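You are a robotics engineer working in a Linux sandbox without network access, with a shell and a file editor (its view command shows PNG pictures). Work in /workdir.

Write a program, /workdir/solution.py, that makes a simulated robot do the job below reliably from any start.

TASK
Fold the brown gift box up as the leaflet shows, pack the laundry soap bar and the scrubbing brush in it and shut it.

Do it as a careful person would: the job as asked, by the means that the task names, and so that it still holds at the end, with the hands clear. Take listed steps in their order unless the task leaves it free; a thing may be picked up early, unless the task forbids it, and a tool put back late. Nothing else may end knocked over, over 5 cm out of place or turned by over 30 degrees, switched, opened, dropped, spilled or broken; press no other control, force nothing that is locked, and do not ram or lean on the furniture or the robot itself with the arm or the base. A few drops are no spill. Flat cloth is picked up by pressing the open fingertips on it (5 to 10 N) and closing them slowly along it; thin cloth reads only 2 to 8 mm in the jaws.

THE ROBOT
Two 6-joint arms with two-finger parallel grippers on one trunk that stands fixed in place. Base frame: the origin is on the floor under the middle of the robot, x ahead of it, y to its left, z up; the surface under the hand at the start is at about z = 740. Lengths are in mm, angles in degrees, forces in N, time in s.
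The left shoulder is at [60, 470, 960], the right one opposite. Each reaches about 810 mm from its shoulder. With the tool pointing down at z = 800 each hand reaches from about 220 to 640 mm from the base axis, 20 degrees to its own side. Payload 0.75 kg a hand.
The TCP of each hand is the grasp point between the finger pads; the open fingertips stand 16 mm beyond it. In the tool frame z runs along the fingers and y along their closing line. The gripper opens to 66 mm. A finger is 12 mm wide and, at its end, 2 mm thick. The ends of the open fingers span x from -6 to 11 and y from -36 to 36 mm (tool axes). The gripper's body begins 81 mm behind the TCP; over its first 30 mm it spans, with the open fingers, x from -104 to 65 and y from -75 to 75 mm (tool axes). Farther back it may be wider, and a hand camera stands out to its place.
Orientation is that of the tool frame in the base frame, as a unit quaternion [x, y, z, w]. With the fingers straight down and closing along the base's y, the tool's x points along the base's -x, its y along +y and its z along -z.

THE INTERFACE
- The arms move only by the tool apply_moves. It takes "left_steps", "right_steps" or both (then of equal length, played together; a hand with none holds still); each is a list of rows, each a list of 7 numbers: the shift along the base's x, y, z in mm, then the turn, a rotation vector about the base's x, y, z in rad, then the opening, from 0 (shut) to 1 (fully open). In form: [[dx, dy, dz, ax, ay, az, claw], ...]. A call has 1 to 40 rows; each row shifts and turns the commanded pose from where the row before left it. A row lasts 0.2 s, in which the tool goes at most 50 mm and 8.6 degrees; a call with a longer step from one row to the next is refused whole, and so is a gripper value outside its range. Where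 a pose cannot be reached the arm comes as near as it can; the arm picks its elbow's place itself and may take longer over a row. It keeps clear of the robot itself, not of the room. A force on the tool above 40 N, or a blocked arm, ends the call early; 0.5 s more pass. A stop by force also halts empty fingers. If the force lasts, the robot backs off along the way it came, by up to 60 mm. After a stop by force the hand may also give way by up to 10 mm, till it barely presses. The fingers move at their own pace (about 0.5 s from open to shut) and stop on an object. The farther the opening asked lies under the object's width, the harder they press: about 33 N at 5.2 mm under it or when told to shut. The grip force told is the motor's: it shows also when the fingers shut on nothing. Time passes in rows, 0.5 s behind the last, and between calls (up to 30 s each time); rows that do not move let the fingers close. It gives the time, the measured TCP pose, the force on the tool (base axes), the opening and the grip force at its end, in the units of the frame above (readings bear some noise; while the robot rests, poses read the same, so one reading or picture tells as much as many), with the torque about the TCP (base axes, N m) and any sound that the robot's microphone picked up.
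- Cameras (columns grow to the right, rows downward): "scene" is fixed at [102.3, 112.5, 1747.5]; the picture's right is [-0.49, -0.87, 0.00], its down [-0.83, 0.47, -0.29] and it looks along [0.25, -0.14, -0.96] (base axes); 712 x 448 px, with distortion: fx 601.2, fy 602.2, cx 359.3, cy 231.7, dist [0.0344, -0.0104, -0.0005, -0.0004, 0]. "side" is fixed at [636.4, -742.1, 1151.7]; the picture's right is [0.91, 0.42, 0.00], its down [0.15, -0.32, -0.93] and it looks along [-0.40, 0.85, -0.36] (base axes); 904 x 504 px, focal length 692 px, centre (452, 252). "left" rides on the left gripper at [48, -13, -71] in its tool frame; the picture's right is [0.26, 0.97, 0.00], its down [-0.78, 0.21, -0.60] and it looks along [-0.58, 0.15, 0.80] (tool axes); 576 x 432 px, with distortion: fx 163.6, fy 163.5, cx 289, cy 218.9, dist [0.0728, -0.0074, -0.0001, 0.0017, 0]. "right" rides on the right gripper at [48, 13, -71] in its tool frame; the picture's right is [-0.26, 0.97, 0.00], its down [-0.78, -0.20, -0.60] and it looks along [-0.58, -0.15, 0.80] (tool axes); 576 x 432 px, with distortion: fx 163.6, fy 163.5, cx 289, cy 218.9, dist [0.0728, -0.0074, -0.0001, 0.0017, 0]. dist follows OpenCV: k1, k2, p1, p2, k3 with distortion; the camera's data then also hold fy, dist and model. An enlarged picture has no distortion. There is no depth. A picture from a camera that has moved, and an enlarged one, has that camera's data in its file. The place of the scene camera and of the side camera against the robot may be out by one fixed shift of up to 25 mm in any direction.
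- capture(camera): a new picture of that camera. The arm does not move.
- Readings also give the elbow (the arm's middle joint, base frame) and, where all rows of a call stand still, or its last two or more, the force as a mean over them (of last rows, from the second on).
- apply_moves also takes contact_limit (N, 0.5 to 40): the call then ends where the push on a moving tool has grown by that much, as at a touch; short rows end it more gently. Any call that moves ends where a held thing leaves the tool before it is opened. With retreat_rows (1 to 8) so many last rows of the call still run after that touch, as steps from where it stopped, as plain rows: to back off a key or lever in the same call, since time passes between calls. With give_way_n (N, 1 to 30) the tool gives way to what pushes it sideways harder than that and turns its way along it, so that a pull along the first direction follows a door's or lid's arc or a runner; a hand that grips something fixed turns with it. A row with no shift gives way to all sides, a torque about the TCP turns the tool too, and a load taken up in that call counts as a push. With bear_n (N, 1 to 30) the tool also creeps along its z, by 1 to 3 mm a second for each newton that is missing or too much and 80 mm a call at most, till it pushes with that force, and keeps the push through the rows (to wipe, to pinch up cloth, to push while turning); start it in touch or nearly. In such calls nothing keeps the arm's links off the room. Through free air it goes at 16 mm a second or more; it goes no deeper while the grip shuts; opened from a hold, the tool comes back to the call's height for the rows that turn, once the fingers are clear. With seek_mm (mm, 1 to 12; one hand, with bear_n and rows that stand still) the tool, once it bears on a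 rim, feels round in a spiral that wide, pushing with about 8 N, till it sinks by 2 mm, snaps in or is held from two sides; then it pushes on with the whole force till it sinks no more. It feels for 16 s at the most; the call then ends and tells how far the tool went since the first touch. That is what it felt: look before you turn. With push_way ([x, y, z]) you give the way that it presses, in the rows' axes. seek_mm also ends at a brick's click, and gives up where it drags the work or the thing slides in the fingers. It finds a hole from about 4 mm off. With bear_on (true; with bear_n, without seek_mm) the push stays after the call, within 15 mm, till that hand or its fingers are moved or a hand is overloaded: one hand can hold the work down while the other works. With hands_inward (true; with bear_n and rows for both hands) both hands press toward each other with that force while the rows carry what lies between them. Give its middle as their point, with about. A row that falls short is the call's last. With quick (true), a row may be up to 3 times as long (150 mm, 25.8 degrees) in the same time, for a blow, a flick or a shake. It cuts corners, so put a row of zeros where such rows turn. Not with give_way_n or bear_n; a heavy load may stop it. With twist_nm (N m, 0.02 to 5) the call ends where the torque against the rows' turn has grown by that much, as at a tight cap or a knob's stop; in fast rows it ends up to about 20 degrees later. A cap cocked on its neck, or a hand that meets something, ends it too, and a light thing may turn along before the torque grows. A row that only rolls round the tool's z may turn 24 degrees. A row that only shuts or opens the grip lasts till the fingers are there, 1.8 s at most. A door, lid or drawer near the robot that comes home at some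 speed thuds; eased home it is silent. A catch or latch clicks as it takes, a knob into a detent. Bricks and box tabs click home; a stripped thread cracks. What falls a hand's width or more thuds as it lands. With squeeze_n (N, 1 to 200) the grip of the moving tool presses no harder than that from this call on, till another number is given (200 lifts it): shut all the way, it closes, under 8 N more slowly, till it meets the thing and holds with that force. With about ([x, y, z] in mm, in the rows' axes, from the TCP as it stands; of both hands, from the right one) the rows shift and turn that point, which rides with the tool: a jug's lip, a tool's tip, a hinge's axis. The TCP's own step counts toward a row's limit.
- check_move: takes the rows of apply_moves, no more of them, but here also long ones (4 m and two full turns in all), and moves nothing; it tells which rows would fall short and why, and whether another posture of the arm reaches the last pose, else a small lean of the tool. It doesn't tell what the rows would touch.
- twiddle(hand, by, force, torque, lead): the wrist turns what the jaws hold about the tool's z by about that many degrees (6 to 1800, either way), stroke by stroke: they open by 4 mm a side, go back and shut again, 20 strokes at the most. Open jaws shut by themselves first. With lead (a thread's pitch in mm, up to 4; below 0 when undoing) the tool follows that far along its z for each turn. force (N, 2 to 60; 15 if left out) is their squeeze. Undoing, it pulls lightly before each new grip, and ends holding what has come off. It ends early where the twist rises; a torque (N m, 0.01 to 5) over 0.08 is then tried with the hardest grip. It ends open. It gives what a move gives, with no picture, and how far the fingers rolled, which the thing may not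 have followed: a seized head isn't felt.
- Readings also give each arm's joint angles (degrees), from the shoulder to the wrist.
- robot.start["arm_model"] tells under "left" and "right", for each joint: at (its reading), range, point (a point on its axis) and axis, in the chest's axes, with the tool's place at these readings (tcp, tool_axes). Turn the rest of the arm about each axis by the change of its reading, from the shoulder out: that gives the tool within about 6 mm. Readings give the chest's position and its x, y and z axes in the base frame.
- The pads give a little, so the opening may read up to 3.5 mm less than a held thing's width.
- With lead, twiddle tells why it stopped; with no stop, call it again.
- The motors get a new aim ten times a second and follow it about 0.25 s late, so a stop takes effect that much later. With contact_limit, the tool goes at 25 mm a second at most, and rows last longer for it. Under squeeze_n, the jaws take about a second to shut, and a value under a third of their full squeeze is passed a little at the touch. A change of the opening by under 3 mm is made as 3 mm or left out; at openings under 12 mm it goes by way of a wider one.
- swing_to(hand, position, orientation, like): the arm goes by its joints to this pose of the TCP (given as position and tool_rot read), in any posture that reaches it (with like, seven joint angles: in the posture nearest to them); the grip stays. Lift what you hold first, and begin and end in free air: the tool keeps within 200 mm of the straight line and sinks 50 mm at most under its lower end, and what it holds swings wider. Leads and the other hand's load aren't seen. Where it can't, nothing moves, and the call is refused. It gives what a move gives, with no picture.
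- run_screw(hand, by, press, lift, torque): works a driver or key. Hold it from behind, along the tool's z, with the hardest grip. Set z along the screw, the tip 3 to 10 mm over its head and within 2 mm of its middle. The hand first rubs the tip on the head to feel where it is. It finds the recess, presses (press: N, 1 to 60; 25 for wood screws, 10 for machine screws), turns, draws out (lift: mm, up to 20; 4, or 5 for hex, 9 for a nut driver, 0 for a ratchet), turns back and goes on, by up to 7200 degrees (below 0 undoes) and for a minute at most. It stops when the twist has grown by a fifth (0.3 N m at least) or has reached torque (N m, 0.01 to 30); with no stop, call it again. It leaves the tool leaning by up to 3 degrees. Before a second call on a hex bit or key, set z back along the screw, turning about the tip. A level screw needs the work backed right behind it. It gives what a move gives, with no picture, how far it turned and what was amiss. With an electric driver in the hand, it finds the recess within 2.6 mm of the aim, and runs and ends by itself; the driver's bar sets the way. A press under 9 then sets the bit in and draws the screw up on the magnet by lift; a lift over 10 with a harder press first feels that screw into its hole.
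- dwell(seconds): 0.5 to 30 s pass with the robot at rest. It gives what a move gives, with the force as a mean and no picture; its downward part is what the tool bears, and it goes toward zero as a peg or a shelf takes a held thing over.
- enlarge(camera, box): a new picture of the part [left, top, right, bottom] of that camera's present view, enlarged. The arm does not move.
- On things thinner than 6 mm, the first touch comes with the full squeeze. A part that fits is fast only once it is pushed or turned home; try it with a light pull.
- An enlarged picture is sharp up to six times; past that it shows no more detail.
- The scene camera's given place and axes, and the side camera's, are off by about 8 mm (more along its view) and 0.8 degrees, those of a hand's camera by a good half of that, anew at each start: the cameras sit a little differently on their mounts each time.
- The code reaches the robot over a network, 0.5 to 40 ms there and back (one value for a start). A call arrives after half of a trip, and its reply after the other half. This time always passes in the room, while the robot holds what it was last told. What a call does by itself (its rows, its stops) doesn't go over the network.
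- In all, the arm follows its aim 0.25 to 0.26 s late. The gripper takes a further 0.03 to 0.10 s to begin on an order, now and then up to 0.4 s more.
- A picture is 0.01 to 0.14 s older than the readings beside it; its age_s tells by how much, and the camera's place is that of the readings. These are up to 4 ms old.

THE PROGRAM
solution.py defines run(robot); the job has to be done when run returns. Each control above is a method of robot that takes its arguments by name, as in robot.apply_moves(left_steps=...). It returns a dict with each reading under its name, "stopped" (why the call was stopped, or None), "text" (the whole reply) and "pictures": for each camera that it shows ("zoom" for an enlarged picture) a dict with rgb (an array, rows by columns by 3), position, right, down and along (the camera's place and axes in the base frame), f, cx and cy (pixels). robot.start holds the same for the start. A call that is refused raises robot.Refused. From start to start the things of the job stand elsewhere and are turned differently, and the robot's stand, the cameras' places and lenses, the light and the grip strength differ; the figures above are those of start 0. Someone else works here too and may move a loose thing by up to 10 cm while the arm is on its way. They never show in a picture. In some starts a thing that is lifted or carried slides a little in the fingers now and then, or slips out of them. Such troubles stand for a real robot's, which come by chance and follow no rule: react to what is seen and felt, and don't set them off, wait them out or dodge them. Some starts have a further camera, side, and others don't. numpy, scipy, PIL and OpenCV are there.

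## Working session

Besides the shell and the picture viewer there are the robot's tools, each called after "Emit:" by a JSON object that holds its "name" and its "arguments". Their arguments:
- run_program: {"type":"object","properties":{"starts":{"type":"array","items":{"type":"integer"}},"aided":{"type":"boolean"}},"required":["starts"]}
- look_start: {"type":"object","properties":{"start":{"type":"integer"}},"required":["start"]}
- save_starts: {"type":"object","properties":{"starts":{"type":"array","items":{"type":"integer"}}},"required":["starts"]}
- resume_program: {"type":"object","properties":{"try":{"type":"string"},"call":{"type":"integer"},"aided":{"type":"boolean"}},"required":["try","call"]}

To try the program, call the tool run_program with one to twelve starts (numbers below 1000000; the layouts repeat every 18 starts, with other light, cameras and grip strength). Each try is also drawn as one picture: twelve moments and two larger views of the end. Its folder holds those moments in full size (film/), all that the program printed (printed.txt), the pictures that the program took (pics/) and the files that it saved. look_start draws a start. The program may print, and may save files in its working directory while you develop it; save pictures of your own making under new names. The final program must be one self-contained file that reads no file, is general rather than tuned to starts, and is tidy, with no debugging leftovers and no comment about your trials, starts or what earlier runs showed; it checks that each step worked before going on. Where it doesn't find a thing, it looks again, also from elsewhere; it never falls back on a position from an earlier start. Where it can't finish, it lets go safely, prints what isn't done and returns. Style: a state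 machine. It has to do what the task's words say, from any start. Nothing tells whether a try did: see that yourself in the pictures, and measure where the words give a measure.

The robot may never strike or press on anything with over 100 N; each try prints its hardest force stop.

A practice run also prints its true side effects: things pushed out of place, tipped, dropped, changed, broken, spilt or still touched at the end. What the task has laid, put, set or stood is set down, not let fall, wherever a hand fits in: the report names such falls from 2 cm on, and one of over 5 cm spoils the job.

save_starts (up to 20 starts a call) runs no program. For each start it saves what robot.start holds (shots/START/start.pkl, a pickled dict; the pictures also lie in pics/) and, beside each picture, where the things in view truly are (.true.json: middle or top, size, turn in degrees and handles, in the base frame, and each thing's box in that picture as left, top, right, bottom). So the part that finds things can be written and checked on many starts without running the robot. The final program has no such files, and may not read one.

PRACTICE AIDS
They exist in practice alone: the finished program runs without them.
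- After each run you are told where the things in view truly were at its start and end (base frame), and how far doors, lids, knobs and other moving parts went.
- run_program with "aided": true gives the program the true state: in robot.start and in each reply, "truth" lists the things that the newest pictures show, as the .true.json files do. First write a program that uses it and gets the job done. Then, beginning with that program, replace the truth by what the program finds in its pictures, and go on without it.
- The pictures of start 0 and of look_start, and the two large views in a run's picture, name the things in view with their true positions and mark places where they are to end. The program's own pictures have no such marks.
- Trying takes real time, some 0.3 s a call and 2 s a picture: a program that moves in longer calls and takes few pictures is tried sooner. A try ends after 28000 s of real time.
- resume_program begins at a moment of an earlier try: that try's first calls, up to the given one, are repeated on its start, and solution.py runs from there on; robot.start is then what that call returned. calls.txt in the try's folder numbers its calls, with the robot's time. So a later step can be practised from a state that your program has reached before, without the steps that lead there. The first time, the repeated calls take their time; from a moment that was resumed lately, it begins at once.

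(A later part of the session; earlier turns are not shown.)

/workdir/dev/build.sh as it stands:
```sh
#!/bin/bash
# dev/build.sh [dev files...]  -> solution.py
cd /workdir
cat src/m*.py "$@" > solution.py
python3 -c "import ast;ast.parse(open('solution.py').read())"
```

```bash
cd /workdir && cp -r src src_bak_085 && dev/build.sh dev/harness.py && python3 -c "import solution" && wc -l solution.py && cat dev/harness.py | head -120
```

```text
3017 solution.py


# ================= dev harness (real sight, truth only for printing) =================
import pickle, base64, time as _time
np.set_printoptions(precision=1, suppress=True, linewidth=200)
I = lambda v: ','.join(f'{x:.0f}' for x in v)
SHORT = {k: ''.join(w[0] for w in k.split()) for k in CREASES}
SAVED = None

class DevRig(Rig):
    def __init__(s, robot):
        s.T = {}; s.fresh = set(); s.shots = []; s.log = []; s.aim = {}; s.calls = -1
        super().__init__(robot); s.take(robot.start)
    def take(s, r):
        for t in r.get('truth') or []: s.T[t['name'].replace('brown gift box ', '')] = t
        if r.get('truth'): s.fresh = {t['name'].replace('brown gift box ', '') for t in r['truth']}
        s.calls += 1
        if 'left_position' in r:
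            for l in r['text'].split('\n'):
                if not l.startswith(('stop', 't:', 'left_', 'right_', 'chest', 'left joints allow', 'right joints allow')): print('   NOTE', l[:200])
        s.log.append(({h: (p.tcp, p.rot) for h, p in s.aim.items()}, {k: v for k, v in r.items() if k != 'pictures'}))
        return super().take(r)
    def true_box(s):
        b = s.T['brown gift box']; return on_table([*b['centre'][:2], b['yaw']])
    def true_angles(s): return {k: s.T[k]['now'] if k in s.T else 0.0 for k in CREASES}
    told = {}
    def brief(s, changes=False):
        if not s.T: return f"t={s.reply['t']:.0f} #{s.calls}"
        b = s.T['brown gift box']; old, s.told = s.told, s.true_angles()
        return f"t={s.reply['t']:.0f} #{s.calls} ({b['centre'][0]:.0f},{b['centre'][1]:.0f},{b['yaw']:.0f}{'^%d' % b['tilt'] if b['tilt'] else ''}) " + ' '.join(f"{SHORT[k]}={v:.{int(abs(v) < 9)}f}{'' if k in s.fresh else '?'}" for k, v in s.true_angles().items() if (abs(v - old.get(k, 0)) if changes else abs(v)) > 0.6) + s.items(changes)
    lay = {}
    def items(s, changes):
        old, s.lay = s.lay, {k[-5:]: I([*v['centre'], v['yaw'], v['tilt']]) for k, v in s.T.items() if k in ('laundry soap bar', 'scrubbing brush')}
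        return ''.join(f' {k}={v}' for k, v in s.lay.items() if v != old.get(k) or not changes)
    def zoom(s, c, X, half):
        p = s.cams[c]
        d = np.asarray(X, float) - p['position']; z = d @ p['along']
        u = p['cx'] + p['f'] * (d @ p['right']) / z; v = p['cy'] + p['f'] * (d @ p['down']) / z
        H, W = p['rgb'].shape[:2]; a = half * p['f'] / z; b = a * H / W
        u = np.clip(u, a, W - a); v = np.clip(v, b, H - b)
        s.enlarged(c, [max(0, u - a), max(0, v - b), min(W, u + a), min(H, v + b)])

class DevJob(Job):
    verbose = True; plan = None; task = 'LOOK'
    def __init__(s, robot):
        super().__init__(robot); s.rig = DevRig(robot); s.marks = {}; s.shots = []; s.pending = []
        s.rig.cams = dict(robot.start.get('pictures', {}))
        if SAVED:
            d = pickle.loads(base64.b64decode(SAVED)); P = lambda t: Pose(*t); F = lambda t: Frame(*t)
            s.sight.state, s.sight.cov = d['sight']; r = s.rig; r.calls = d['calls']; r.lead = d['lead']
            r.calibration = {h: s.sight.calibration(h) for h in HANDS}
            r.aim = {h: P(d['aim'][h]) for h in HANDS}; r.sent = {h: P(d['sent'][h]) for h in HANDS}
            s.world = World(s.sight.box, F(d['edge']), F(d['leaflet']), {k: F(v) for k, v in d['things'].items()}, s.sight.angles, d.get('ends', (-600, 600)))
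            r.cams = {c: {**p, 'rgb': np.zeros(p['rgb'], np.uint8)} for c, p in d['cams'].items()}
            s.scene = View('scene', r.cams['scene']); s.scene.camera = s.sight.camera(s.scene); vars(s).update(d.get('more', {})); r.heard = d.get('heard', '')
            s.done = {(k if isinstance(k, str) else (globals()[k[0]], k[1])): v for k, v in s.done.items()}; s.adopt()
    def state(s):
        r, w, U = s.rig, s.world, lambda o: tuple(vars(o).values())
        return dict(sight=(s.sight.state.copy(), s.sight.cov.copy()), calls=r.calls, lead=dict(r.lead), aim={h: U(r.aim[h]) for h in HANDS}, sent={h: U(r.sent[h]) for h in HANDS},
                    edge=U(w.edge), ends=w.ends, leaflet=U(w.leaflet), things={k: U(v) for k, v in w.things.items()}, cams={c: {**p, 'rgb': p['rgb'].shape} for c, p in r.cams.items() if c not in HANDS},
                    more=dict(done={(k if isinstance(k, str) else (k[0].__name__, k[1])): v for k, v in s.done.items()}, task=s.task), heard='click' * ('click' in r.heard))
    def mark(s): s.marks[s.rig.calls] = s.state()
    def view(s, source, picture=None, **k):
        picture = picture or s.rig.picture(source)
        ok, png = cv2.imencode('.png', picture['rgb'])
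        s.pending.append((source, {**picture, 'rgb': png}, {k: v for k, v in s.rig.reply.items() if k not in ('pictures', 'truth', 'text')}))
        s.before = (s.sight.state.copy(), s.sight.cov.copy())
        return super().view(source, picture, **k)
    def seen(s, tag, doubtful=()):
        s.shots.append(dict(tag=tag, views=s.pending, before=s.before, after=s.sight.state.copy(), doubtful=list(doubtful), truth=dict(s.rig.T), calls=s.rig.calls)); s.pending = []
        if not s.rig.T: return ' '.join([I(s.sight.state[:3]), *[f'{SHORT[k]}={v:.0f}' for k, v in s.sight.angles.items() if abs(v) > 2]])
        d = s.sight.state[:3] - s.rig.true_box().flat(); d[2] = wrap(d[2]); T = s.rig.true_angles()
        return f'err {I(d)} ' + ' '.join(f'{SHORT[k]}{v - T[k]:+.0f}' for k, v in s.sight.angles.items() if abs(v - T[k]) > 3.5 and k in s.rig.fresh)
    def survey(s, **k):
        doubtful = list(s.doubtful)
        try: return super().survey(**k)
        finally: print('   done', s.rig.brief(not s.verbose), '|', s.seen('survey', doubtful)); s.mark()
    def glance(s, hand, **k):
        try: return super().glance(hand, **k)
        finally:
            e = s.seen('glance')
            if s.verbose: print('   glance', e)
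    def note(s, tag):
        if not s.verbose: return
        rig, h = s.rig, s.plan.hand; inv = s.world.box.inverse()
        print("  ", tag, "tip", I(inv(rig.pose(h).tip(getattr(s.plan.way.style, 'finger', 0)))), 'F', I(inv.rot @ rig.effort(h)), 'A', I(inv(rig.pose(OTHER[h]).tip())), 'F', I(inv.rot @ rig.effort(OTHER[h])), rig.brief(True).split(' p bar')[0])
    def carry_out(s, step, plan):
        s.plan = plan; k = plan.way.keys[1]
        print('==', type(step).__name__, step.name, plan.hand, f'cost {plan.cost:.1f}', *(['z', I(k.rot[:, 2] * 10), 'tip', I(k.tip()), *(['anchor', I(plan.anchor.style), I(plan.anchor.keys[1].rot[:, 2] * 10)] if plan.anchor else [])] if s.verbose else []))
        super().carry_out(step, plan)
    def move_box(s, goal):
        print('== Move to', I(goal), f'cpu {_time.process_time():.0f}'); super().move_box(np.array(goal, float))
    def spot(s, name, hand):
        try: super().spot(name, hand)
        finally:
            s.seen('spot'); t = [v for k, v in s.rig.T.items() if name in k]
            print('   spot', I(s.world.things[name].flat()) if name in s.world.things else None, 'true', *[I([*v['centre'], v['yaw']]) for v in t])
    def see_room(s, views): super().see_room(views); s.room()
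    def room(s):
        w = s.world; print('   edge', I(w.edge.flat()), I(w.ends), 'leaflet', I(w.leaflet.flat()), *[f'{k} {I(v.flat())}' for k, v in w.things.items()])

class DevMachine(Machine):
    until = State.DONE; MOST_TROUBLES = 4
    def __init__(s, job):
        super().__init__(job); s.state = s.task = State[job.task]
    def turn(s):
        if s.state is s.until: return State.DONE
        if s.state is not s.task and s.state is not State.RECOVER: print('####', s.state.name, s.job.rig.brief(), f'cpu {_time.process_time():.0f}')
        if s.state is not State.RECOVER: s.job.task = s.state.name
        return super().turn()
    def note_trouble(s, e):
        super().note_trouble(e); print('   TROUBLE', str(e)[:110], s.job.rig.brief(True))
        if not isinstance(e, Trouble):
            import traceback; print(traceback.format_exc()[-700:])

def main(job): DevMachine(job).run()

def run(robot):
    job = DevJob(robot)
    try: main(job)
```

Emit:
{"name": "run_program", "arguments": {"starts": [140,153], "aided": true}}

```text
start 140: the program ran to its end; ended at 1311 s after 990 calls; force stops 1, the hardest at 40 N; side effects: none; picture: runs/086_start140/film.png
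truly, at the start (base frame, mm): brown gift box middle [313.0, 175.0, 741.0], turned 18.0 degrees; laundry soap bar middle [611.0, -104.0, 754.0], turned 79.0 degrees; brown gift box inside top [313.0, 177.0, 743.0], turned 18.0 degrees; scrubbing brush middle [538.0, 77.0, 755.0], turned 39.0 degrees; brown gift box right side middle [428.0, 212.0, 741.0], turned to -0.0 degrees (shut 90.0, open 0.0); brown gift box back wall middle [281.0, 275.0, 741.0], turned to -0.0 degrees (shut 90.0, open 0.0); brown gift box right back ear middle [396.0, 310.0, 741.0], turned to 0.0 degrees (shut 90.0, open 0.0); brown gift box front wall middle [346.0, 75.0, 741.0], turned to -0.0 degrees (shut 90.0, open 0.0); brown gift box right front ear middle [459.0, 115.0, 741.0], turned to -0.0 degrees (shut 90.0, open 0.0); brown gift box left side middle [199.0, 138.0, 741.0], turned to 0.0 degrees (shut 90.0, open 0.0); brown gift box wall top middle [356.0, 45.0, 741.0], turned to -0.0 degrees (shut 90.0, open 0.0); brown gift box lid middle [250.0, 371.0, 741.0], turned to 0.0 degrees (shut 90.0, open 0.0); brown gift box right lid wing middle [352.0, 407.0, 741.0], turned to 0.0 degrees (shut 90.0, open 0.0); brown gift box left back ear middle [167.0, 236.0, 741.0], turned to 0.0 degrees (shut 90.0, open 0.0); brown gift box inner wall middle [365.0, 15.0, 741.0], turned to -0.0 degrees (shut 90.0, open 0.0); brown gift box left front ear middle [231.0, 41.0, 741.0], turned to -0.0 degrees (shut 90.0, open 0.0)
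truly, at the end (base frame, mm): brown gift box middle [421.0, 46.0, 741.0], turned -5.0 degrees; laundry soap bar middle [461.0, 39.0, 757.0], turned 86.0 degrees; brown gift box inside top [421.0, 48.0, 743.0], turned -5.0 degrees; scrubbing brush middle [394.0, 41.0, 758.0], turned -93.0 degrees; brown gift box left back ear middle [365.0, 125.0, 770.0], turned to 89.5 degrees (shut 90.0, open 0.0); brown gift box wall top middle [415.0, -27.0, 798.0], turned to 90.9 degrees (shut 90.0, open 0.0); brown gift box left front ear middle [353.0, -22.0, 770.0], turned to 89.6 degrees (shut 90.0, open 0.0); brown gift box left lid wing middle [335.0, 58.0, 773.0], turned to 91.4 degrees (shut 90.0, open 0.0); brown gift box left side middle [330.0, 54.0, 770.0], turned to 89.7 degrees (shut 90.0, open 0.0); brown gift box front wall middle [415.0, -30.0, 770.0], turned to 89.5 degrees (shut 90.0, open 0.0); brown gift box back wall middle [428.0, 124.0, 770.0], turned to 87.9 degrees (shut 90.0, open 0.0); brown gift box inner wall middle [415.0, -23.0, 770.0], turned to 88.4 degrees (shut 90.0, open 0.0); brown gift box lid flap middle [416.0, -19.0, 768.0], turned to 85.2 degrees (shut 90.0, open 0.0); brown gift box lid middle [422.0, 53.0, 795.0], turned to 94.6 degrees (shut 90.0, open 0.0); brown gift box right front ear middle [477.0, -32.0, 770.0], turned to 89.6 degrees (shut 90.0, open 0.0); brown gift box right back ear middle [489.0, 114.0, 770.0], turned to 89.6 degrees (shut 90.0, open 0.0)
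truly, parts that move: brown gift box right side turns from 90 (shut) to 0 (open) degrees: -0 at the start, -0 to 150.8 on the way, 89.4 at the end; brown gift box back wall turns from 90 (shut) to 0 (open) degrees: -0 at the start, -4.8 to 90.5 on the way, 87.9 at the end; brown gift box right back ear turns from 90 (shut) to 0 (open) degrees: 0 at the start, -34.1 to 172 on the way, 89.6 at the end; brown gift box front wall turns from 90 (shut) to 0 (open) degrees: -0 at the start, -0.1 to 90.5 on the way, 89.5 at the end; brown gift box right front ear turns from 90 (shut) to 0 (open) degrees: -0 at the start, -33.9 to 172 on the way, 89.6 at the end; brown gift box left side turns from 90 (shut) to 0 (open) degrees: 0 at the start, 0 to 159.5 on the way, 89.7 at the end; brown gift box wall top turns from 90 (shut) to 0 (open) degrees: -0 at the start, -0 to 97.9 on the way, 90.9 at the end; brown gift box lid turns from 90 (shut) to 0 (open) degrees: 0 at the start, -0.2 to 94.6 on the way, 94.6 at the end

start 153: the program ran to its end; ended at 1197 s after 900 calls; force stops 0; side effects: none; picture: runs/086_start153/film.png
truly, at the start (base frame, mm): brown gift box middle [405.0, 123.0, 741.0], turned 78.0 degrees; laundry soap bar middle [567.0, -108.0, 754.0], turned -90.0 degrees; brown gift box inside top [403.0, 124.0, 743.0], turned 78.0 degrees; scrubbing brush middle [696.0, -181.0, 755.0], turned 119.0 degrees; brown gift box back wall middle [302.0, 146.0, 741.0], turned to -0.0 degrees (shut 90.0, open 0.0); brown gift box lid middle [204.0, 167.0, 741.0], turned to -0.0 degrees (shut 90.0, open 0.0); brown gift box right back ear middle [330.0, 262.0, 741.0], turned to 0.0 degrees (shut 90.0, open 0.0); brown gift box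 left back ear middle [279.0, 28.0, 741.0], turned to 0.0 degrees (shut 90.0, open 0.0); brown gift box right side middle [431.0, 241.0, 741.0], turned to -0.0 degrees (shut 90.0, open 0.0); brown gift box left side middle [379.0, 6.0, 741.0], turned to 0.0 degrees (shut 90.0, open 0.0); brown gift box right lid wing middle [224.0, 274.0, 741.0], turned to 0.0 degrees (shut 90.0, open 0.0); brown gift box left lid wing middle [178.0, 62.0, 741.0], turned to 0.0 degrees (shut 90.0, open 0.0); brown gift box front wall middle [508.0, 101.0, 741.0], turned to -0.0 degrees (shut 90.0, open 0.0); brown gift box lid flap middle [111.0, 188.0, 741.0], turned to 0.0 degrees (shut 90.0, open 0.0); brown gift box right front ear middle [531.0, 219.0, 741.0], turned to -0.0 degrees (shut 90.0, open 0.0); brown gift box wall top middle [539.0, 94.0, 741.0], turned to -0.0 degrees (shut 90.0, open 0.0)
truly, at the end (base frame, mm): brown gift box middle [381.0, -5.0, 741.0], turned -153.0 degrees; laundry soap bar middle [356.0, -20.0, 757.0], turned -63.0 degrees; brown gift box inside top [382.0, -7.0, 743.0], turned -153.0 degrees; scrubbing brush middle [420.0, 1.0, 765.0], turned 118.0 degrees; brown gift box wall top middle [348.0, 60.0, 798.0], turned to 91.3 degrees (shut 90.0, open 0.0); brown gift box right back ear middle [359.0, -99.0, 770.0], turned to 89.5 degrees (shut 90.0, open 0.0); brown gift box right lid wing middle [306.0, -49.0, 773.0], turned to 92.8 degrees (shut 90.0, open 0.0); brown gift box right side middle [299.0, -47.0, 770.0], turned to 89.8 degrees (shut 90.0, open 0.0); brown gift box front wall middle [346.0, 63.0, 770.0], turned to 89.5 degrees (shut 90.0, open 0.0); brown gift box right front ear middle [292.0, 32.0, 770.0], turned to 89.6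 degrees (shut 90.0, open 0.0); brown gift box inner wall middle [349.0, 57.0, 770.0], turned to 88.0 degrees (shut 90.0, open 0.0); brown gift box lid flap middle [351.0, 53.0, 768.0], turned to 85.1 degrees (shut 90.0, open 0.0); brown gift box lid middle [384.0, -12.0, 795.0], turned to 94.7 degrees (shut 90.0, open 0.0); brown gift box left front ear middle [403.0, 88.0, 770.0], turned to 89.6 degrees (shut 90.0, open 0.0); brown gift box back wall middle [416.0, -75.0, 770.0], turned to 87.9 degrees (shut 90.0, open 0.0); brown gift box left back ear middle [470.0, -43.0, 770.0], turned to 89.5 degrees (shut 90.0, open 0.0)
truly, parts that move: brown gift box back wall turns from 90 (shut) to 0 (open) degrees: -0 at the start, -2.3 to 90.5 on the way, 87.9 at the end; brown gift box lid turns from 90 (shut) to 0 (open) degrees: -0 at the start, -0.4 to 94.7 on the way, 94.7 at the end; brown gift box right back ear turns from 90 (shut) to 0 (open) degrees: 0 at the start, -78.4 to 172 on the way, 89.5 at the end; brown gift box left back ear turns from 90 (shut) to 0 (open) degrees: 0 at the start, -34.7 to 172 on the way, 89.5 at the end; brown gift box right side turns from 90 (shut) to 0 (open) degrees: -0 at the start, -0 to 161.4 on the way, 89.8 at the end; brown gift box left side turns from 90 (shut) to 0 (open) degrees: 0 at the start, 0 to 150.9 on the way, 89.8 at the end; brown gift box right lid wing turns from 90 (shut) to 0 (open) degrees: 0 at the start, 0 to 172 on the way, 92.8 at the end; brown gift box left lid wing turns from 90 (shut) to 0 (open) degrees: 0 at the start, 0 to 172 on the way, 95 at the end
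```

```bash
cd /workdir; for s in 140 153; do echo "=== $s"; grep -E "^(==|####)|done|TROUBLE" runs/086_start$s/printed.txt | cut -c1-190 | sed -n '1,/#### FRONT/p' | grep -v "Move to" | awk '/#### EARS/{f=1} f'; done; ls runs/085_start140/pics | head; ls runs/085_start140/pics | wc -l; cat runs/085_start140/pics/$(ls runs/085_start140/pics | grep json | sed -n 20p) | head -c 900
```

```text
=== 140
#### EARS t=289 #233 (435,58,63) ls=86 lfe=-34 lbe=-34 rs=87 rfe=-14 rbe=-14 p bar=597,-252,754,25,0 brush=658,204,755,8,0 cpu 29
== TuckEar left back ear right cost 2.8 z 3,0,-9 tip -104,87,27 anchor 50,-50,3 -1,-2,-10
   done t=320 #258 (438,59,61) fw=0.8 ls=85 lfe=-34 lbe=24 rs=87 rfe=-14 rbe=-14 p bar=597,-252,754,25,0 brush=658,204,755,8,0 | err 1,-0,-0 
== TuckEar left back ear right cost 3.2 z 3,0,-9 tip -60,113,30 anchor 50,-25,3 -1,-2,-10
   done t=345 #276 (440,60,61) fw=0.8 ls=83 lfe=-34 lbe=27 rs=87 rfe=-14 rbe=-14 p bar=597,-252,754,25,0 brush=658,204,755,8,0 | err 1,-0,-0 
== TuckEar left front ear right cost 3.2 z 5,0,-9 tip -104,-89,30 anchor 25,0,3 -2,-1,-10
   done t=376 #300 (442,58,61) ls=68 lfe=91 lbe=27 rs=87 rfe=-14 rbe=-14 p bar=597,-252,754,25,0 brush=658,204,755,8,0 | err 1,-1,-1 
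== TuckEar right back ear left cost 3.1 z -1,-2,-10 tip 95,99,22 anchor -50,-25,3 3,0,-10
   done t=405 #324 (445,61,61) ls=68 lfe=91 lbe=27 rs=70 rfe=-10? rbe=93 p bar=597,-252,754,25,0 brush=658,204,755,8,0 | err 0,-1,-0 
== TuckEar left back ear right cost 2.9 z 3,0,-9 tip -63,112,30 anchor 50,0,3 -3,0,-10
   TROUBLE stopped in row 1 (right hand): the force on the tool passed its limit at 40 N (the readings are from after the t=418 #333 (447,59,61) ls=92 lbe=23
   done t=428 #341 (447,59,61) ls=87 lfe=91 lbe=21 rs=70 rfe=-10 rbe=93 p bar=597,-252,754,25,0 brush=658,204,755,8,0 | err 0,-1,-0 
== TuckEar left back ear right cost 2.8 z 3,0,-9 tip -76,94,26 anchor 50,25,3 -3,0,-10
   done t=459 #365 (460,53,75) ls=76 lfe=90 lbe=57 rs=70 rfe=-10 rbe=93 p bar=597,-252,754,25,0 brush=658,204,755,8,0 | err -0,-1,-0 
== TuckEar left back ear right cost 2.3 z 3,-2,-9 tip -51,125,26 anchor 50,0,3 -2,-1,-10
   done t=486 #387 (461,52,75) ls=68 lfe=90 lbe=88 rs=70 rfe=-10 rbe=93 p bar=597,-252,754,25,0 brush=658,204,755,8,0 | err 0,-1,-0 
== StandSide left side right cost 0.2 z 4,0,-9 tip -114,0,51 anchor 45,0,3 -2,-1,-10
   done t=510 #410 (463,50,75) ls=87 lfe=90 lbe=88 rs=70 rfe=-10 rbe=93 p bar=597,-252,754,25,0 brush=658,204,755,8,0 | err 0,-1,-0 
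== Carry box left cost 1.2 z 2,-4,-9 tip 104,0,35
   done t=550 #421 (355,19,-13) ls=86 lfe=90 lbe=88 llw=1.0 rs=88 rfe=-10 rbe=93 p bar=597,-252,754,25,0 brush=658,204,755,8,0 | err -1,1,-0 
== TuckEar right front ear right cost 2.1 z -2,3,-9 tip 84,-117,22 anchor -0,50,3 -0,-5,-9
   done t=581 #445 (357,16,-13) ls=86 lfe=90 lbe=88 llw=1.0 rs=72 rfe=88 rbe=93 p bar=597,-252,754,25,0 brush=658,204,755,8,0 | err -1,0,-0 
== StandSide right side right cost 2.2 z -3,4,-9 tip 113,-32,49 anchor -45,0,3 -0,-3,-10
   done t=608 #467 (360,12,-13) ls=86 lfe=90 lbe=88 llw=1.0 rs=88 rfe=88 rbe=93 p bar=597,-252,754,25,0 brush=658,204,755,8,0 | err -1,0,-0 
#### FRONT t=608 #467 (360,12,-13) ls=86 lfe=90 lbe=88 llw=1.0 rs=88 rfe=88 rbe=93 p bar=597,-252,754,25,0 brush=658,204,755,8,0 cpu 88
=== 153
#### EARS t=248 #212 (416,140,82) ls=88 lfe=-14 lbe=-14 rs=91 rfe=-39 rbe=-39 rlw=0.8 p bar=685,-306,754,-134,0 brush=696,-181,755,119,0 cpu 15
== TuckEar left back ear right cost 3.7 z 5,0,-9 tip -90,115,33 anchor 50,-25,3 0,0,-10
   done t=275 #232 (423,149,80) fw=0.7 ls=86 lfe=-14 lbe=30 rs=91 rfe=-39 rbe=-39 rlw=0.8 p bar=685,-306,754,-134,0 brush=696,-181,755,119,0 | err 12,5,0 
== Carry box left cost 0.1 z 0,-2,-10 tip -95,0,37
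   done t=320 #243 (419,26,27) ls=88 lfe=-14 lbe=30 rs=91 rfe=-39? rbe=-39 rlw=0.8 p bar=685,-306,754,-134,0 brush=696,-181,755,119,0 | err 13,4,-0 
== TuckEar left front ear right cost 1.6 z 1,2,-10 tip -95,-99,21 anchor 25,50,3 -1,-2,-10
   done t=351 #265 (422,24,27) ls=71 lfe=88 lbe=30 rs=91 rfe=-39? rbe=-39 rlw=0.8 p bar=685,-306,754,-134,0 brush=696,-181,755,119,0 | err 12,3,-0 
== TuckEar right back ear left cost 1.7 z -2,-3,-9 tip 107,103,21 anchor -50,-25,3 3,0,-10
   done t=384 #289 (427,23,25) ls=71 lfe=88 lbe=30 rs=83? rfe=-39? rbe=94 rlw=0.8 p bar=685,-306,754,-134,0 brush=696,-181,755,119,0 | err 12,4,-1 
== TuckEar left back ear left cost 2.5 z 1,-2,-10 tip -70,104,23 anchor 0,-105,3 2,1,-10
   done t=411 #310 (429,26,25) ls=71 lfe=88 lbe=89 rs=83? rfe=-39? rbe=94 rlw=0.8 p bar=685,-306,754,-134,0 brush=696,-181,755,119,0 | err 12,3,-0 
== StandSide left side right cost 0.8 z 4,0,-9 tip -114,-30,51 anchor 20,100,3 0,0,-10
   done t=437 #332 (429,26,25) ls=89 lfe=88 lbe=89 rs=83? rfe=-39? rbe=94 rlw=0.8 p bar=685,-306,754,-134,0 brush=696,-181,755,119,0 | err 13,3,0 
== Carry box left cost 0.8 z 0,-2,-10 tip 96,38,37
   done t=473 #343 (440,59,162) ls=88? lfe=88? lbe=89 rs=89 rfe=-39 rbe=94 rlw=0.8 p bar=685,-306,754,-134,0 brush=696,-181,755,119,0 | err 13,2,-0 iw+4
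== TuckEar right front ear left cost 2.0 z -2,1,-10 tip 107,-78,24 anchor -0,50,3 -0,-5,-9
   done t=506 #368 (441,62,162) ls=88 lfe=88? lbe=89 rs=74 rfe=88 rbe=94 rlw=0.8 p bar=685,-306,754,-134,0 brush=696,-181,755,119,0 | err 13,2,-0 
== StandSide right side left cost 0.8 z -3,0,-10 tip 113,30,49 anchor -45,100,3 -0,-3,-10
   done t=533 #388 (442,62,162) ls=88? lfe=88? lbe=89 rs=92 rfe=88 rbe=94 rlw=0.8 p bar=685,-306,754,-134,0 brush=696,-181,755,119,0 | err 13,3,-0 iw+4
#### FRONT t=533 #388 (442,62,162) ls=88? lfe=88? lbe=89 rs=92 rfe=88 rbe=94 rlw=0.8 p bar=685,-306,754,-134,0 brush=696,-181,755,119,0 cpu 108
000_left.json
000_left.png
000_right.json
000_right.png
000_scene.json
000_scene.png
000_side.json
000_side.png
003_left.json
003_left.png
410
{"position": [621.5, -48.7, 1925.9], "right": [0.524, 0.8517, 0.0], "down": [0.8241, -0.5069, -0.2528], "along": [-0.2153, 0.1325, -0.9675], "f": 921.6, "cx": 296.7, "cy": 300.5, "age_s": 0.097}
```

```bash
cd /workdir && awk '/#### EARS/{f=1} f' runs/086_start140/printed.txt | cut -c1-150 | sed 's/ p bar.*//' | awk '/^== /{p=($0 ~ /left back ear/)} p' | head -90; echo; echo ==== 153; awk '/#### EARS/{f=1} f' runs/086_start153/printed.txt | cut -c1-150 | sed 's/ p bar.*//' | awk '/^== /{p=($0 ~ /left back ear/)} p' | head -40
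```

```text
== TuckEar left back ear right cost 2.8 z 3,0,-9 tip -104,87,27 anchor 50,-50,3 -1,-2,-10
   glance err 0,-0,-0 
   glance err -3,-1,-1 
   lag 2,-4,-3 tip -113,115,21 F 8,1,-1 A 51,-57,3 F 0,-3,-26 t=307 #247 (437,57,63) lbe=-20
   lag -2,2,-2 tip -94,116,21 F 8,-0,-2 A 51,-57,3 F -0,-3,-27 t=308 #248 (437,57,63) lbe=1.8
   lag -5,4,-0 tip -73,107,20 F 9,-0,-2 A 51,-57,3 F 0,-2,-25 t=309 #249 (437,57,63) lbe=36
   lag -2,4,1 tip -60,99,19 F 9,-1,-3 A 51,-57,3 F -1,-3,-25 t=310 #250 (437,57,63) ls=92 lbe=59
   lag 9,3,5 tip -56,102,17 F 16,-4,-3 A 51,-57,3 F -1,-1,-25 t=311 #251 (437,57,62) 
   lag 22,-4,9 tip -51,103,19 F 20,-5,-0 A 53,-58,3 F -0,-1,-28 t=312 #252 (437,59,62^1) fw=1.3 bw=-4.8 l=3.5 ls=95
   done t=320 #258 (438,59,61) fw=0.8 ls=85 lfe=-34 lbe=24 rs=87 rfe=-14 rbe=-14
== TuckEar left back ear right cost 3.2 z 3,0,-9 tip -60,113,30 anchor 50,-25,3 -1,-2,-10
   glance err 1,-0,0 
   glance err -0,-1,-0 
   lag -5,1,-1 tip -69,108,21 F 9,1,-1 A 52,-26,3 F 1,2,-21 t=334 #267 (438,59,61) lbe=41
   lag -0,-0,-0 tip -56,102,20 F 10,-1,-1 A 52,-26,3 F -1,2,-20 t=335 #268 (438,59,61) ls=90 lbe=58
   lag 9,0,3 tip -53,102,19 F 16,-4,-3 A 52,-26,3 F -0,3,-19 t=336 #269 (438,59,61) ls=92 lbe=60
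   lag 22,-5,10 tip -51,103,19 F 18,-6,-0 A 53,-27,3 F 0,4,-20 t=337 #270 (440,60,61) 
   done t=345 #276 (440,60,61) fw=0.8 ls=83 lfe=-34 lbe=27 rs=87 rfe=-14 rbe=-14
== TuckEar left back ear right cost 2.9 z 3,0,-9 tip -63,112,30 anchor 50,0,3 -3,0,-10
   glance err 0,-1,0 
   glance err -1,-0,-1 
   TROUBLE stopped in row 1 (right hand): the force on the tool passed its limit at 40 N (the readings are from after the t=418 #333 (447,59,61) ls=92
   done t=428 #341 (447,59,61) ls=87 lfe=91 lbe=21 rs=70 rfe=-10 rbe=93
== TuckEar left back ear right cost 2.8 z 3,0,-9 tip -76,94,26 anchor 50,25,3 -3,0,-10
   glance err 0,-1,-0 
   glance err -1,-1,-0 
   lag -6,1,-7 tip -69,107,26 F 8,-0,-1 A 50,21,3 F -0,-4,-22 t=442 #352 (448,58,61) lbe=38
   lag -4,1,-1 tip -54,94,21 F 9,-1,-2 A 50,21,3 F -2,-3,-22 t=443 #353 (448,58,61) ls=92 lbe=65
   lag 1,1,1 tip -50,86,21 F 10,-2,-2 A 50,21,3 F -1,-3,-21 t=444 #354 (448,58,61) lbe=79
   lag 12,-2,5 tip -51,85,22 F 2,-4,5 A 50,21,3 F -0,-1,-22 t=445 #355 (448,58,61) ls=91 lbe=88
   lag 8,-8,-3 tip -69,56,41 F -9,-4,1 A 48,21,3 F -0,1,-20 t=447 #356 (455,53,68) ls=70 lbe=104
   lag 1,-10,-11 tip -76,41,42 F -9,-3,-0 A 49,26,3 F 2,8,-10 t=449 #358 (460,53,75) ls=65 lbe=101
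   lag 2,-13,-17 tip -81,39,42 F -10,-3,-7 A 49,26,3 F 2,9,-12 t=450 #359 (460,53,75) ls=61 lbe=102
   done t=459 #365 (460,53,75) ls=76 lfe=90 lbe=57 rs=70 rfe=-10 rbe=93
== TuckEar left back ear right cost 2.3 z 3,-2,-9 tip -51,125,26 anchor 50,0,3 -2,-1,-10
   glance err -0,-0,-0 
   glance err -1,0,-0 
   lag -8,1,-3 tip -55,95,23 F 8,-3,-2 A 50,-2,3 F -0,1,-21 t=472 #376 (460,52,75) ls=80 lbe=88
   lag -6,3,0 tip -49,87,22 F 9,-3,-2 A 50,-2,3 F 1,-0,-22 t=474 #377 (460,52,75) ls=85 lbe=102
   lag -2,2,2 tip -48,70,27 F 8,-2,-2 A 50,-2,3 F -0,1,-23 t=474 #378 (460,52,75) lbe=123
   lag 2,1,5 tip -75,45,31 F -9,2,3 A 50,-2,3 F -1,1,-23 t=476 #379 (460,52,75) ls=63 lbe=148
   lag -0,1,3 tip -90,33,26 F -9,1,3 A 50,-2,3 F -0,1,-23 t=477 #380 (460,52,75) ls=53 lbe=167
   lag 2,-0,1 tip -94,32,23 F -9,2,2 A 50,-2,3 F 1,1,-21 t=478 #381 (460,52,75) ls=51 lbe=172
   done t=486 #387 (461,52,75) ls=68 lfe=90 lbe=88 rs=70 rfe=-10 rbe=93

==== 153
== TuckEar left back ear right cost 3.7 z 5,0,-9 tip -90,115,33 anchor 50,-25,3 0,0,-10
   glance err 12,5,0 
   glance err 11,3,0 
   lag 3,-2,-3 tip -97,121,22 F 7,-2,-0 A 52,-29,4 F -1,-0,-24 t=261 #221 (417,139,82) lbe=-4.2
   lag -1,-1,-3 tip -81,117,22 F 8,-2,-2 A 52,-29,4 F -1,1,-24 t=262 #222 (417,139,82) lbe=20
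   lag -2,1,-1 tip -66,109,21 F 8,-5,-2 A 52,-29,4 F -0,1,-24 t=263 #223 (417,139,82) ls=91 lbe=45
   lag 1,1,-0 tip -57,104,20 F 15,-8,-7 A 52,-29,4 F -0,2,-21 t=264 #224 (417,139,82) ls=92 lbe=58
   lag 3,3,3 tip -50,104,19 F 20,-10,-5 A 56,-31,4 F -2,2,-21 t=265 #225 (420,143,81) 
   lag 18,-0,11 tip -44,103,20 F 23,-12,-3 A 60,-33,5 F -3,3,-25 t=266 #226 (422,148,81^1) bw=-2.3 l=1.7 ls=94
   done t=275 #232 (423,149,80) fw=0.7 ls=86 lfe=-14 lbe=30 rs=91 rfe=-39 rbe=-39 rlw=0.8
== TuckEar left back ear left cost 2.5 z 1,-2,-10 tip -70,104,23 anchor 0,-105,3 2,1,-10
   glance err 12,3,-1 
   glance err 11,2,-0 
   lag -5,2,-1 tip -65,106,24 F 2,-5,-1 A 4,-104,4 F -1,0,-20 t=396 #298 (429,26,25) ls=78 lbe=48
   lag -1,2,-1 tip -54,94,22 F 1,-7,-1 A 4,-104,4 F -2,0,-21 t=397 #299 (429,26,25) ls=84 lbe=69
   lag 2,3,0 tip -51,81,22 F 2,-6,-1 A 4,-104,4 F -1,-1,-21 t=398 #300 (429,26,25) lbe=89
   lag 3,3,-2 tip -54,60,27 F 1,-7,-1 A 4,-104,4 F -1,0,-21 t=399 #301 (429,26,25) ls=79 lbe=117
   lag 2,1,2 tip -69,42,27 F 1,-7,-2 A 4,-104,4 F -1,-1,-21 t=400 #302 (429,26,25) ls=77 lbe=148
   lag 4,1,1 tip -82,34,25 F 1,-8,-1 A 4,-104,4 F -2,-0,-21 t=401 #303 (429,26,25) ls=74 lbe=166
   lag -0,-0,1 tip -87,30,22 F 0,-8,-2 A 4,-104,4 F -2,-1,-21 t=402 #304 (429,26,25) ls=68 lbe=172
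   done t=411 #310 (429,26,25) ls=71 lfe=88 lbe=89 rs=83? rfe=-39? rbe=94 rlw=0.8
```

```bash
cd /workdir && sed -n '/^class Rig/,$p' src/m2_rig.py; sed -n 45,97p src/m5_skills.py; sed -n 268,276p src/m5_skills.py
```

```text
class Rig:
    """The robot's two arms.

    `aim` is where each tool would rest now if nothing touched it. What is `sent` differs from that by the joints'
    sag, and by their friction, which makes each joint trail in the direction of its `lead`.
    """

    def __init__(self, robot):
        self.robot = robot
        self.reply = robot.start
        self.heard = ""
        self.calibration = {hand: Calibration(hand) for hand in HANDS}
        self.aim = {hand: self.pose(hand) for hand in HANDS}
        self.lead = {hand: np.zeros(6) for hand in HANDS}
        self.sent = {hand: self.command(hand) for hand in HANDS}

    def take(self, reply):
        if "left_position" in reply:
            self.reply = reply
            self.heard += reply["text"]
        return reply

    def recalibrate(self, calibration):
        hand = calibration.hand
        self.aim[hand] = calibration.true_pose(posed(hand, self.calibration[hand].read_posture(self.aim[hand])))
        self.calibration[hand] = calibration

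    def pose(self, hand):
        return self.calibration[hand].true_pose(self.reading(hand))

    def reading(self, hand):
        rot = Rotation.from_quat(self.reply[f"{hand}_tool_rot"]).as_matrix()
        width = float(np.clip(self.reply[f"{hand}_width"], 0, JAW))
        return Pose(np.array(self.reply[f"{hand}_position"], float), rot, width)

    def joints(self, hand):
        return np.delete(self.reply[f"{hand}_joint angles"], 2)

    def effort(self, hand):
        """The force with which the tool pushes."""
        return -np.array(self.reply[f"{hand}_force"], float)

    def moment(self, hand):
        return np.array(self.reply[f"{hand}_moment"], float)

    def command(self, hand):
        q = self.calibration[hand].read_posture(self.aim[hand])
        return posed(hand, q + np.append(JOINT_PLAY * self.lead[hand] - JOINT_SAG, 0))

    def next_row(self, hand):
        """The row that takes the command as near to the aim as one row can."""
        last, goal = self.sent[hand], self.command(hand)
        shift, spin = capped(goal.tcp - last.tcp, 49.5), capped(to_rotvec(goal.rot @ last.rot.T), np.radians(8.5))
        self.sent[hand] = Pose(last.tcp + shift, from_rotvec(spin) @ last.rot, goal.width)
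        return [*map(float, shift), *map(float, spin), float(np.clip(goal.width / JAW, 0, 1))]

    def rows_to(self, hand, poses, step, angle, stuck):
        rows = []
        for pose in poses:
            start = self.aim[hand]
            shift, spin = pose.tcp - start.tcp, to_rotvec(pose.rot @ start.rot.T)
            count = int(np.ceil(max(np.linalg.norm(shift) / step, np.degrees(np.linalg.norm(spin)) / angle, 1e-6)))
            for share in np.linspace(0, 1, count + 1)[1:]:
                before = posture(hand, self.aim[hand])
                self.aim[hand] = Pose(start.tcp + shift * share, from_rotvec(spin * share) @ start.rot, pose.width)
                if not stuck:
                    self.lead[hand] = np.clip(self.lead[hand] + 25 * (posture(hand, self.aim[hand]) - before)[:6], -1, 1)
                rows.append(self.next_row(hand))
        while max(map(abs, (row := self.next_row(hand))[:6])) > 1e-4:
            rows.append(row)
        return rows

    def move(self, paths, step=40.0, angle=8.0, stuck=False, **options):
        """Takes the hands through their lists of poses, together. A tool that is stuck only changes its push."""
        rows = {hand: self.rows_to(hand, poses, step, angle, stuck) for hand, poses in paths.items()}
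        count = max(map(len, rows.values()))
        for hand in rows:
            rows[hand] += [[0.0] * 6 + [rows[hand][-1][6]]] * (count - len(rows[hand]))
        for first in range(0, count, 40):
            steps = {f"{hand}_steps": part[first:first + 40] for hand, part in rows.items()}
            try:
                reply = self.take(self.robot.apply_moves(**steps, **options))
                stopped = reply["stopped"] or ("out of reach" in reply["text"] and "an arm fell short of its pose")
            except self.robot.Refused as refusal:
                stopped = str(refusal)
            if stopped:
                aims = {hand: [aim] for hand, aim in self.aim.items()}
                self.slacken()
                if "left the tool" in stopped and all(len(poses) == 1 for poses in paths.values()):
                    return self.move(aims, step, angle, stuck, **options)
                raise Trouble(stopped)

    def can_go(self, hand, poses):
        """Whether the robot itself would let a hand go through these poses."""
        sent = [self.sent[hand], *(posed(hand, self.calibration[hand].read_posture(pose) - np.append(JOINT_SAG, 0)) for pose in poses)]
        rows = [[*map(float, b.tcp - a.tcp), *map(float, to_rotvec(b.rot @ a.rot.T)), 0.0] for a, b in zip(sent, sent[1:])]
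        return f"{hand} hand would fall short" not in self.take(self.robot.check_move(**{f"{hand}_steps": rows}))

    def slacken(self):
        """After a stop, both arms are commanded to where they stand."""
        for hand in HANDS:
            self.sent[hand], self.lead[hand] = self.reading(hand).opened(self.aim[hand].width), np.zeros(6)
            sagged = posed(hand, posture(hand, self.sent[hand]) + np.append(JOINT_SAG, 0))
            self.aim[hand] = self.calibration[hand].true_pose(sagged)

    def go(self, hand, *poses, **options):
        self.move({hand: poses}, **options)

    def settle(self, *hands, within=1.5, tries=2):
        """In free air: takes the readings as the truth about the aims, and moves again where they are off."""
        goals = {hand: self.aim[hand] for hand in hands}
        for tries_left in range(tries, -1, -1):
            for hand in hands:
                self.aim[hand] = self.pose(hand).opened(goals[hand].width)
                self.sent[hand] = self.command(hand)
            off = {hand: [goal] for hand, goal in goals.items() if np.linalg.norm(goal.tcp - self.aim[hand].tcp) > within}
            if not off or not tries_left:
                return
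            self.move(off)

    def sprung(self, hand, pose, force):
        """The aim at which the soft arm pushes with that much more force than it does at `pose`."""
        jacobian = arm_forward(hand, self.joints(hand))[2]
        give = jacobian @ (jacobian[:3].T @ force / JOINT_STIFFNESS)
        return Pose(pose.tcp + 1000 * give[:3], from_rotvec(give[3:]) @ pose.rot, pose.width)

    def push(self, hand, force):
        self.go(hand, self.sprung(hand, self.aim[hand], force), stuck=True)

    def lag_force(self, hand, goal):
        """How much harder the arm would have to push to get its TCP to a goal."""
        jacobian = arm_forward(hand, self.joints(hand))[2][:3]
        return np.linalg.solve(1000 * jacobian @ (jacobian / JOINT_STIFFNESS).T, goal.tcp - self.pose(hand).tcp)

    def lag(self, hand, goal):
        return np.linalg.norm(goal.tcp - self.pose(hand).tcp)

    def follow(self, stops, most=8.0, step=12.0, note=None):
        """Goes through stops that give each hand a pose and the force expected there. A hand that lags pushes up to `most` harder."""
        extra = dict.fromkeys(HANDS, np.zeros(3))
        for goals in stops:
            self.move({hand: [self.sprung(hand, pose, force + extra[hand])] for hand, (pose, force) in goals.items()}, step=step)
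            for hand, (pose, _) in goals.items():
                extra[hand] = capped(extra[hand] + 0.6 * self.lag_force(hand, pose), most)
            if note: note("lag " + " / ".join(",".join(f"{v:.0f}" for v in pose.tcp - self.pose(hand).tcp) for hand, (pose, _) in goals.items()))

    def hold_force(self, hand, force, tries=2, within=2.5):
        """Brings the push of a tool that is stuck on something to this force."""
        for _ in range(tries):
            error = force - self.effort(hand)
            if np.linalg.norm(error) < within:
                return
            self.push(hand, 0.7 * error)

    def touch(self, hand, pose):
        """Comes straight down to a pose, or on beyond it, until a fingertip touches something firm."""
        self.go(hand, pose.shifted(Z * 9), step=25)
        self.settle(hand, tries=0)
        free = self.effort(hand)[2]
        for depth in (1, 5, 9, 13, 17):
            self.go(hand, pose.shifted(-Z * depth), step=5)
            if free - self.effort(hand)[2] > 4.5:
                return
        raise Trouble("the finger found nothing to press on")

    def press_on(self, hand, pose, force):
        self.touch(hand, pose)
        spot = self.pose(hand).tip()
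        for _ in range(4):
            self.hold_force(hand, force, tries=1, within=3.5)
            self.check_footing(hand, spot)

    def check_footing(self, hand, spot):
        """Takes the load off at once if a pressing fingertip has left its spot."""
        here = self.pose(hand)
        if np.linalg.norm(here.tip() - spot) > 8:
            self.go(hand, here.opened(self.aim[hand].width))
            raise Trouble("what the finger pressed on gave way")

    def lift_off(self, hand, height):
        """Takes the load off a pressing tool, and raises it, slowly at first."""
        here = self.pose(hand).opened(self.aim[hand].width)
        rising = [here.shifted(Z * z) for z in (0, 5, 10, 20, height)]
        self.go(hand, *rising, step=22)

    def wait(self, seconds):
        self.take(self.robot.dwell(seconds=seconds))

    def picture(self, camera):
        return self.take(self.robot.capture(camera=camera))["pictures"][camera]

    def enlarged(self, camera, box):
        return self.take(self.robot.enlarge(camera=camera, box=[int(side) for side in box]))["pictures"]["zoom"]
def grid(xs, ys):
    return [np.array([x, y, BOARD]) for x in xs for y in ys]


class Step:
    """Something that one hand does to the box, mostly while the other hand pins the blank to the table."""
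    touched = ()
    anchors = None
    push = 5.0
    result = {}

    def surcharge(self, hand, way, world):
        """What a way costs beyond its own poses."""
        return 0.0

    def worked(self, angles):
        return all(angles[name] > 0.45 * angle for name, angle in self.result.items() if angle > 0)

    def approach(self, plan, world):
        """The poses from which the hands begin."""
        goals = {plan.hand: plan.way.keys[0].seen_from(world.box)}
        if plan.anchor:
            goals[OTHER[plan.hand]] = plan.anchor.keys[0].seen_from(world.box)
        return goals

    def look(self, job, plan):
        job.glance(OTHER[plan.hand] if plan.anchor else plan.hand)

    def anchor_cost(self, way, spots):
        """An anchor off the line of the push lets the blank swing round."""
        torque = self.push * abs(spots @ self.hinge.along - way.style.offset) / 1000
        return np.where(torque < 0.75, (torque / 0.45) ** 2, np.inf)

    def pin(self, job, plan, preload):
        """Presses the other hand's shut fingers on the blank, braced against the coming push. Returns the box's place."""
        hand, box = OTHER[plan.hand], job.world.box
        job.rig.press_on(hand, plan.anchor.keys[-1].seen_from(box), box.rot @ preload - ANCHOR_PRESS * Z)
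        return job.glance(plan.hand, slid=3.0)

    def unpin(self, job, plan):
        job.rig.lift_off(OTHER[plan.hand], HOVER - 20)


@dataclass
class Grip:
    """How the working finger stands to a crease."""
    finger: int
    offset: float
    rot: np.ndarray
    lean: float = 0.0
    top: float = 0.0


        return min(edge_of("inner wall", angles)[2], self.hinge.length)


@functools.cache
def ear_frame(name, angle, side_angle):
    return panel_frames({PANELS[name].parent: side_angle, name: angle})[name]


class TuckEar(Step):
```

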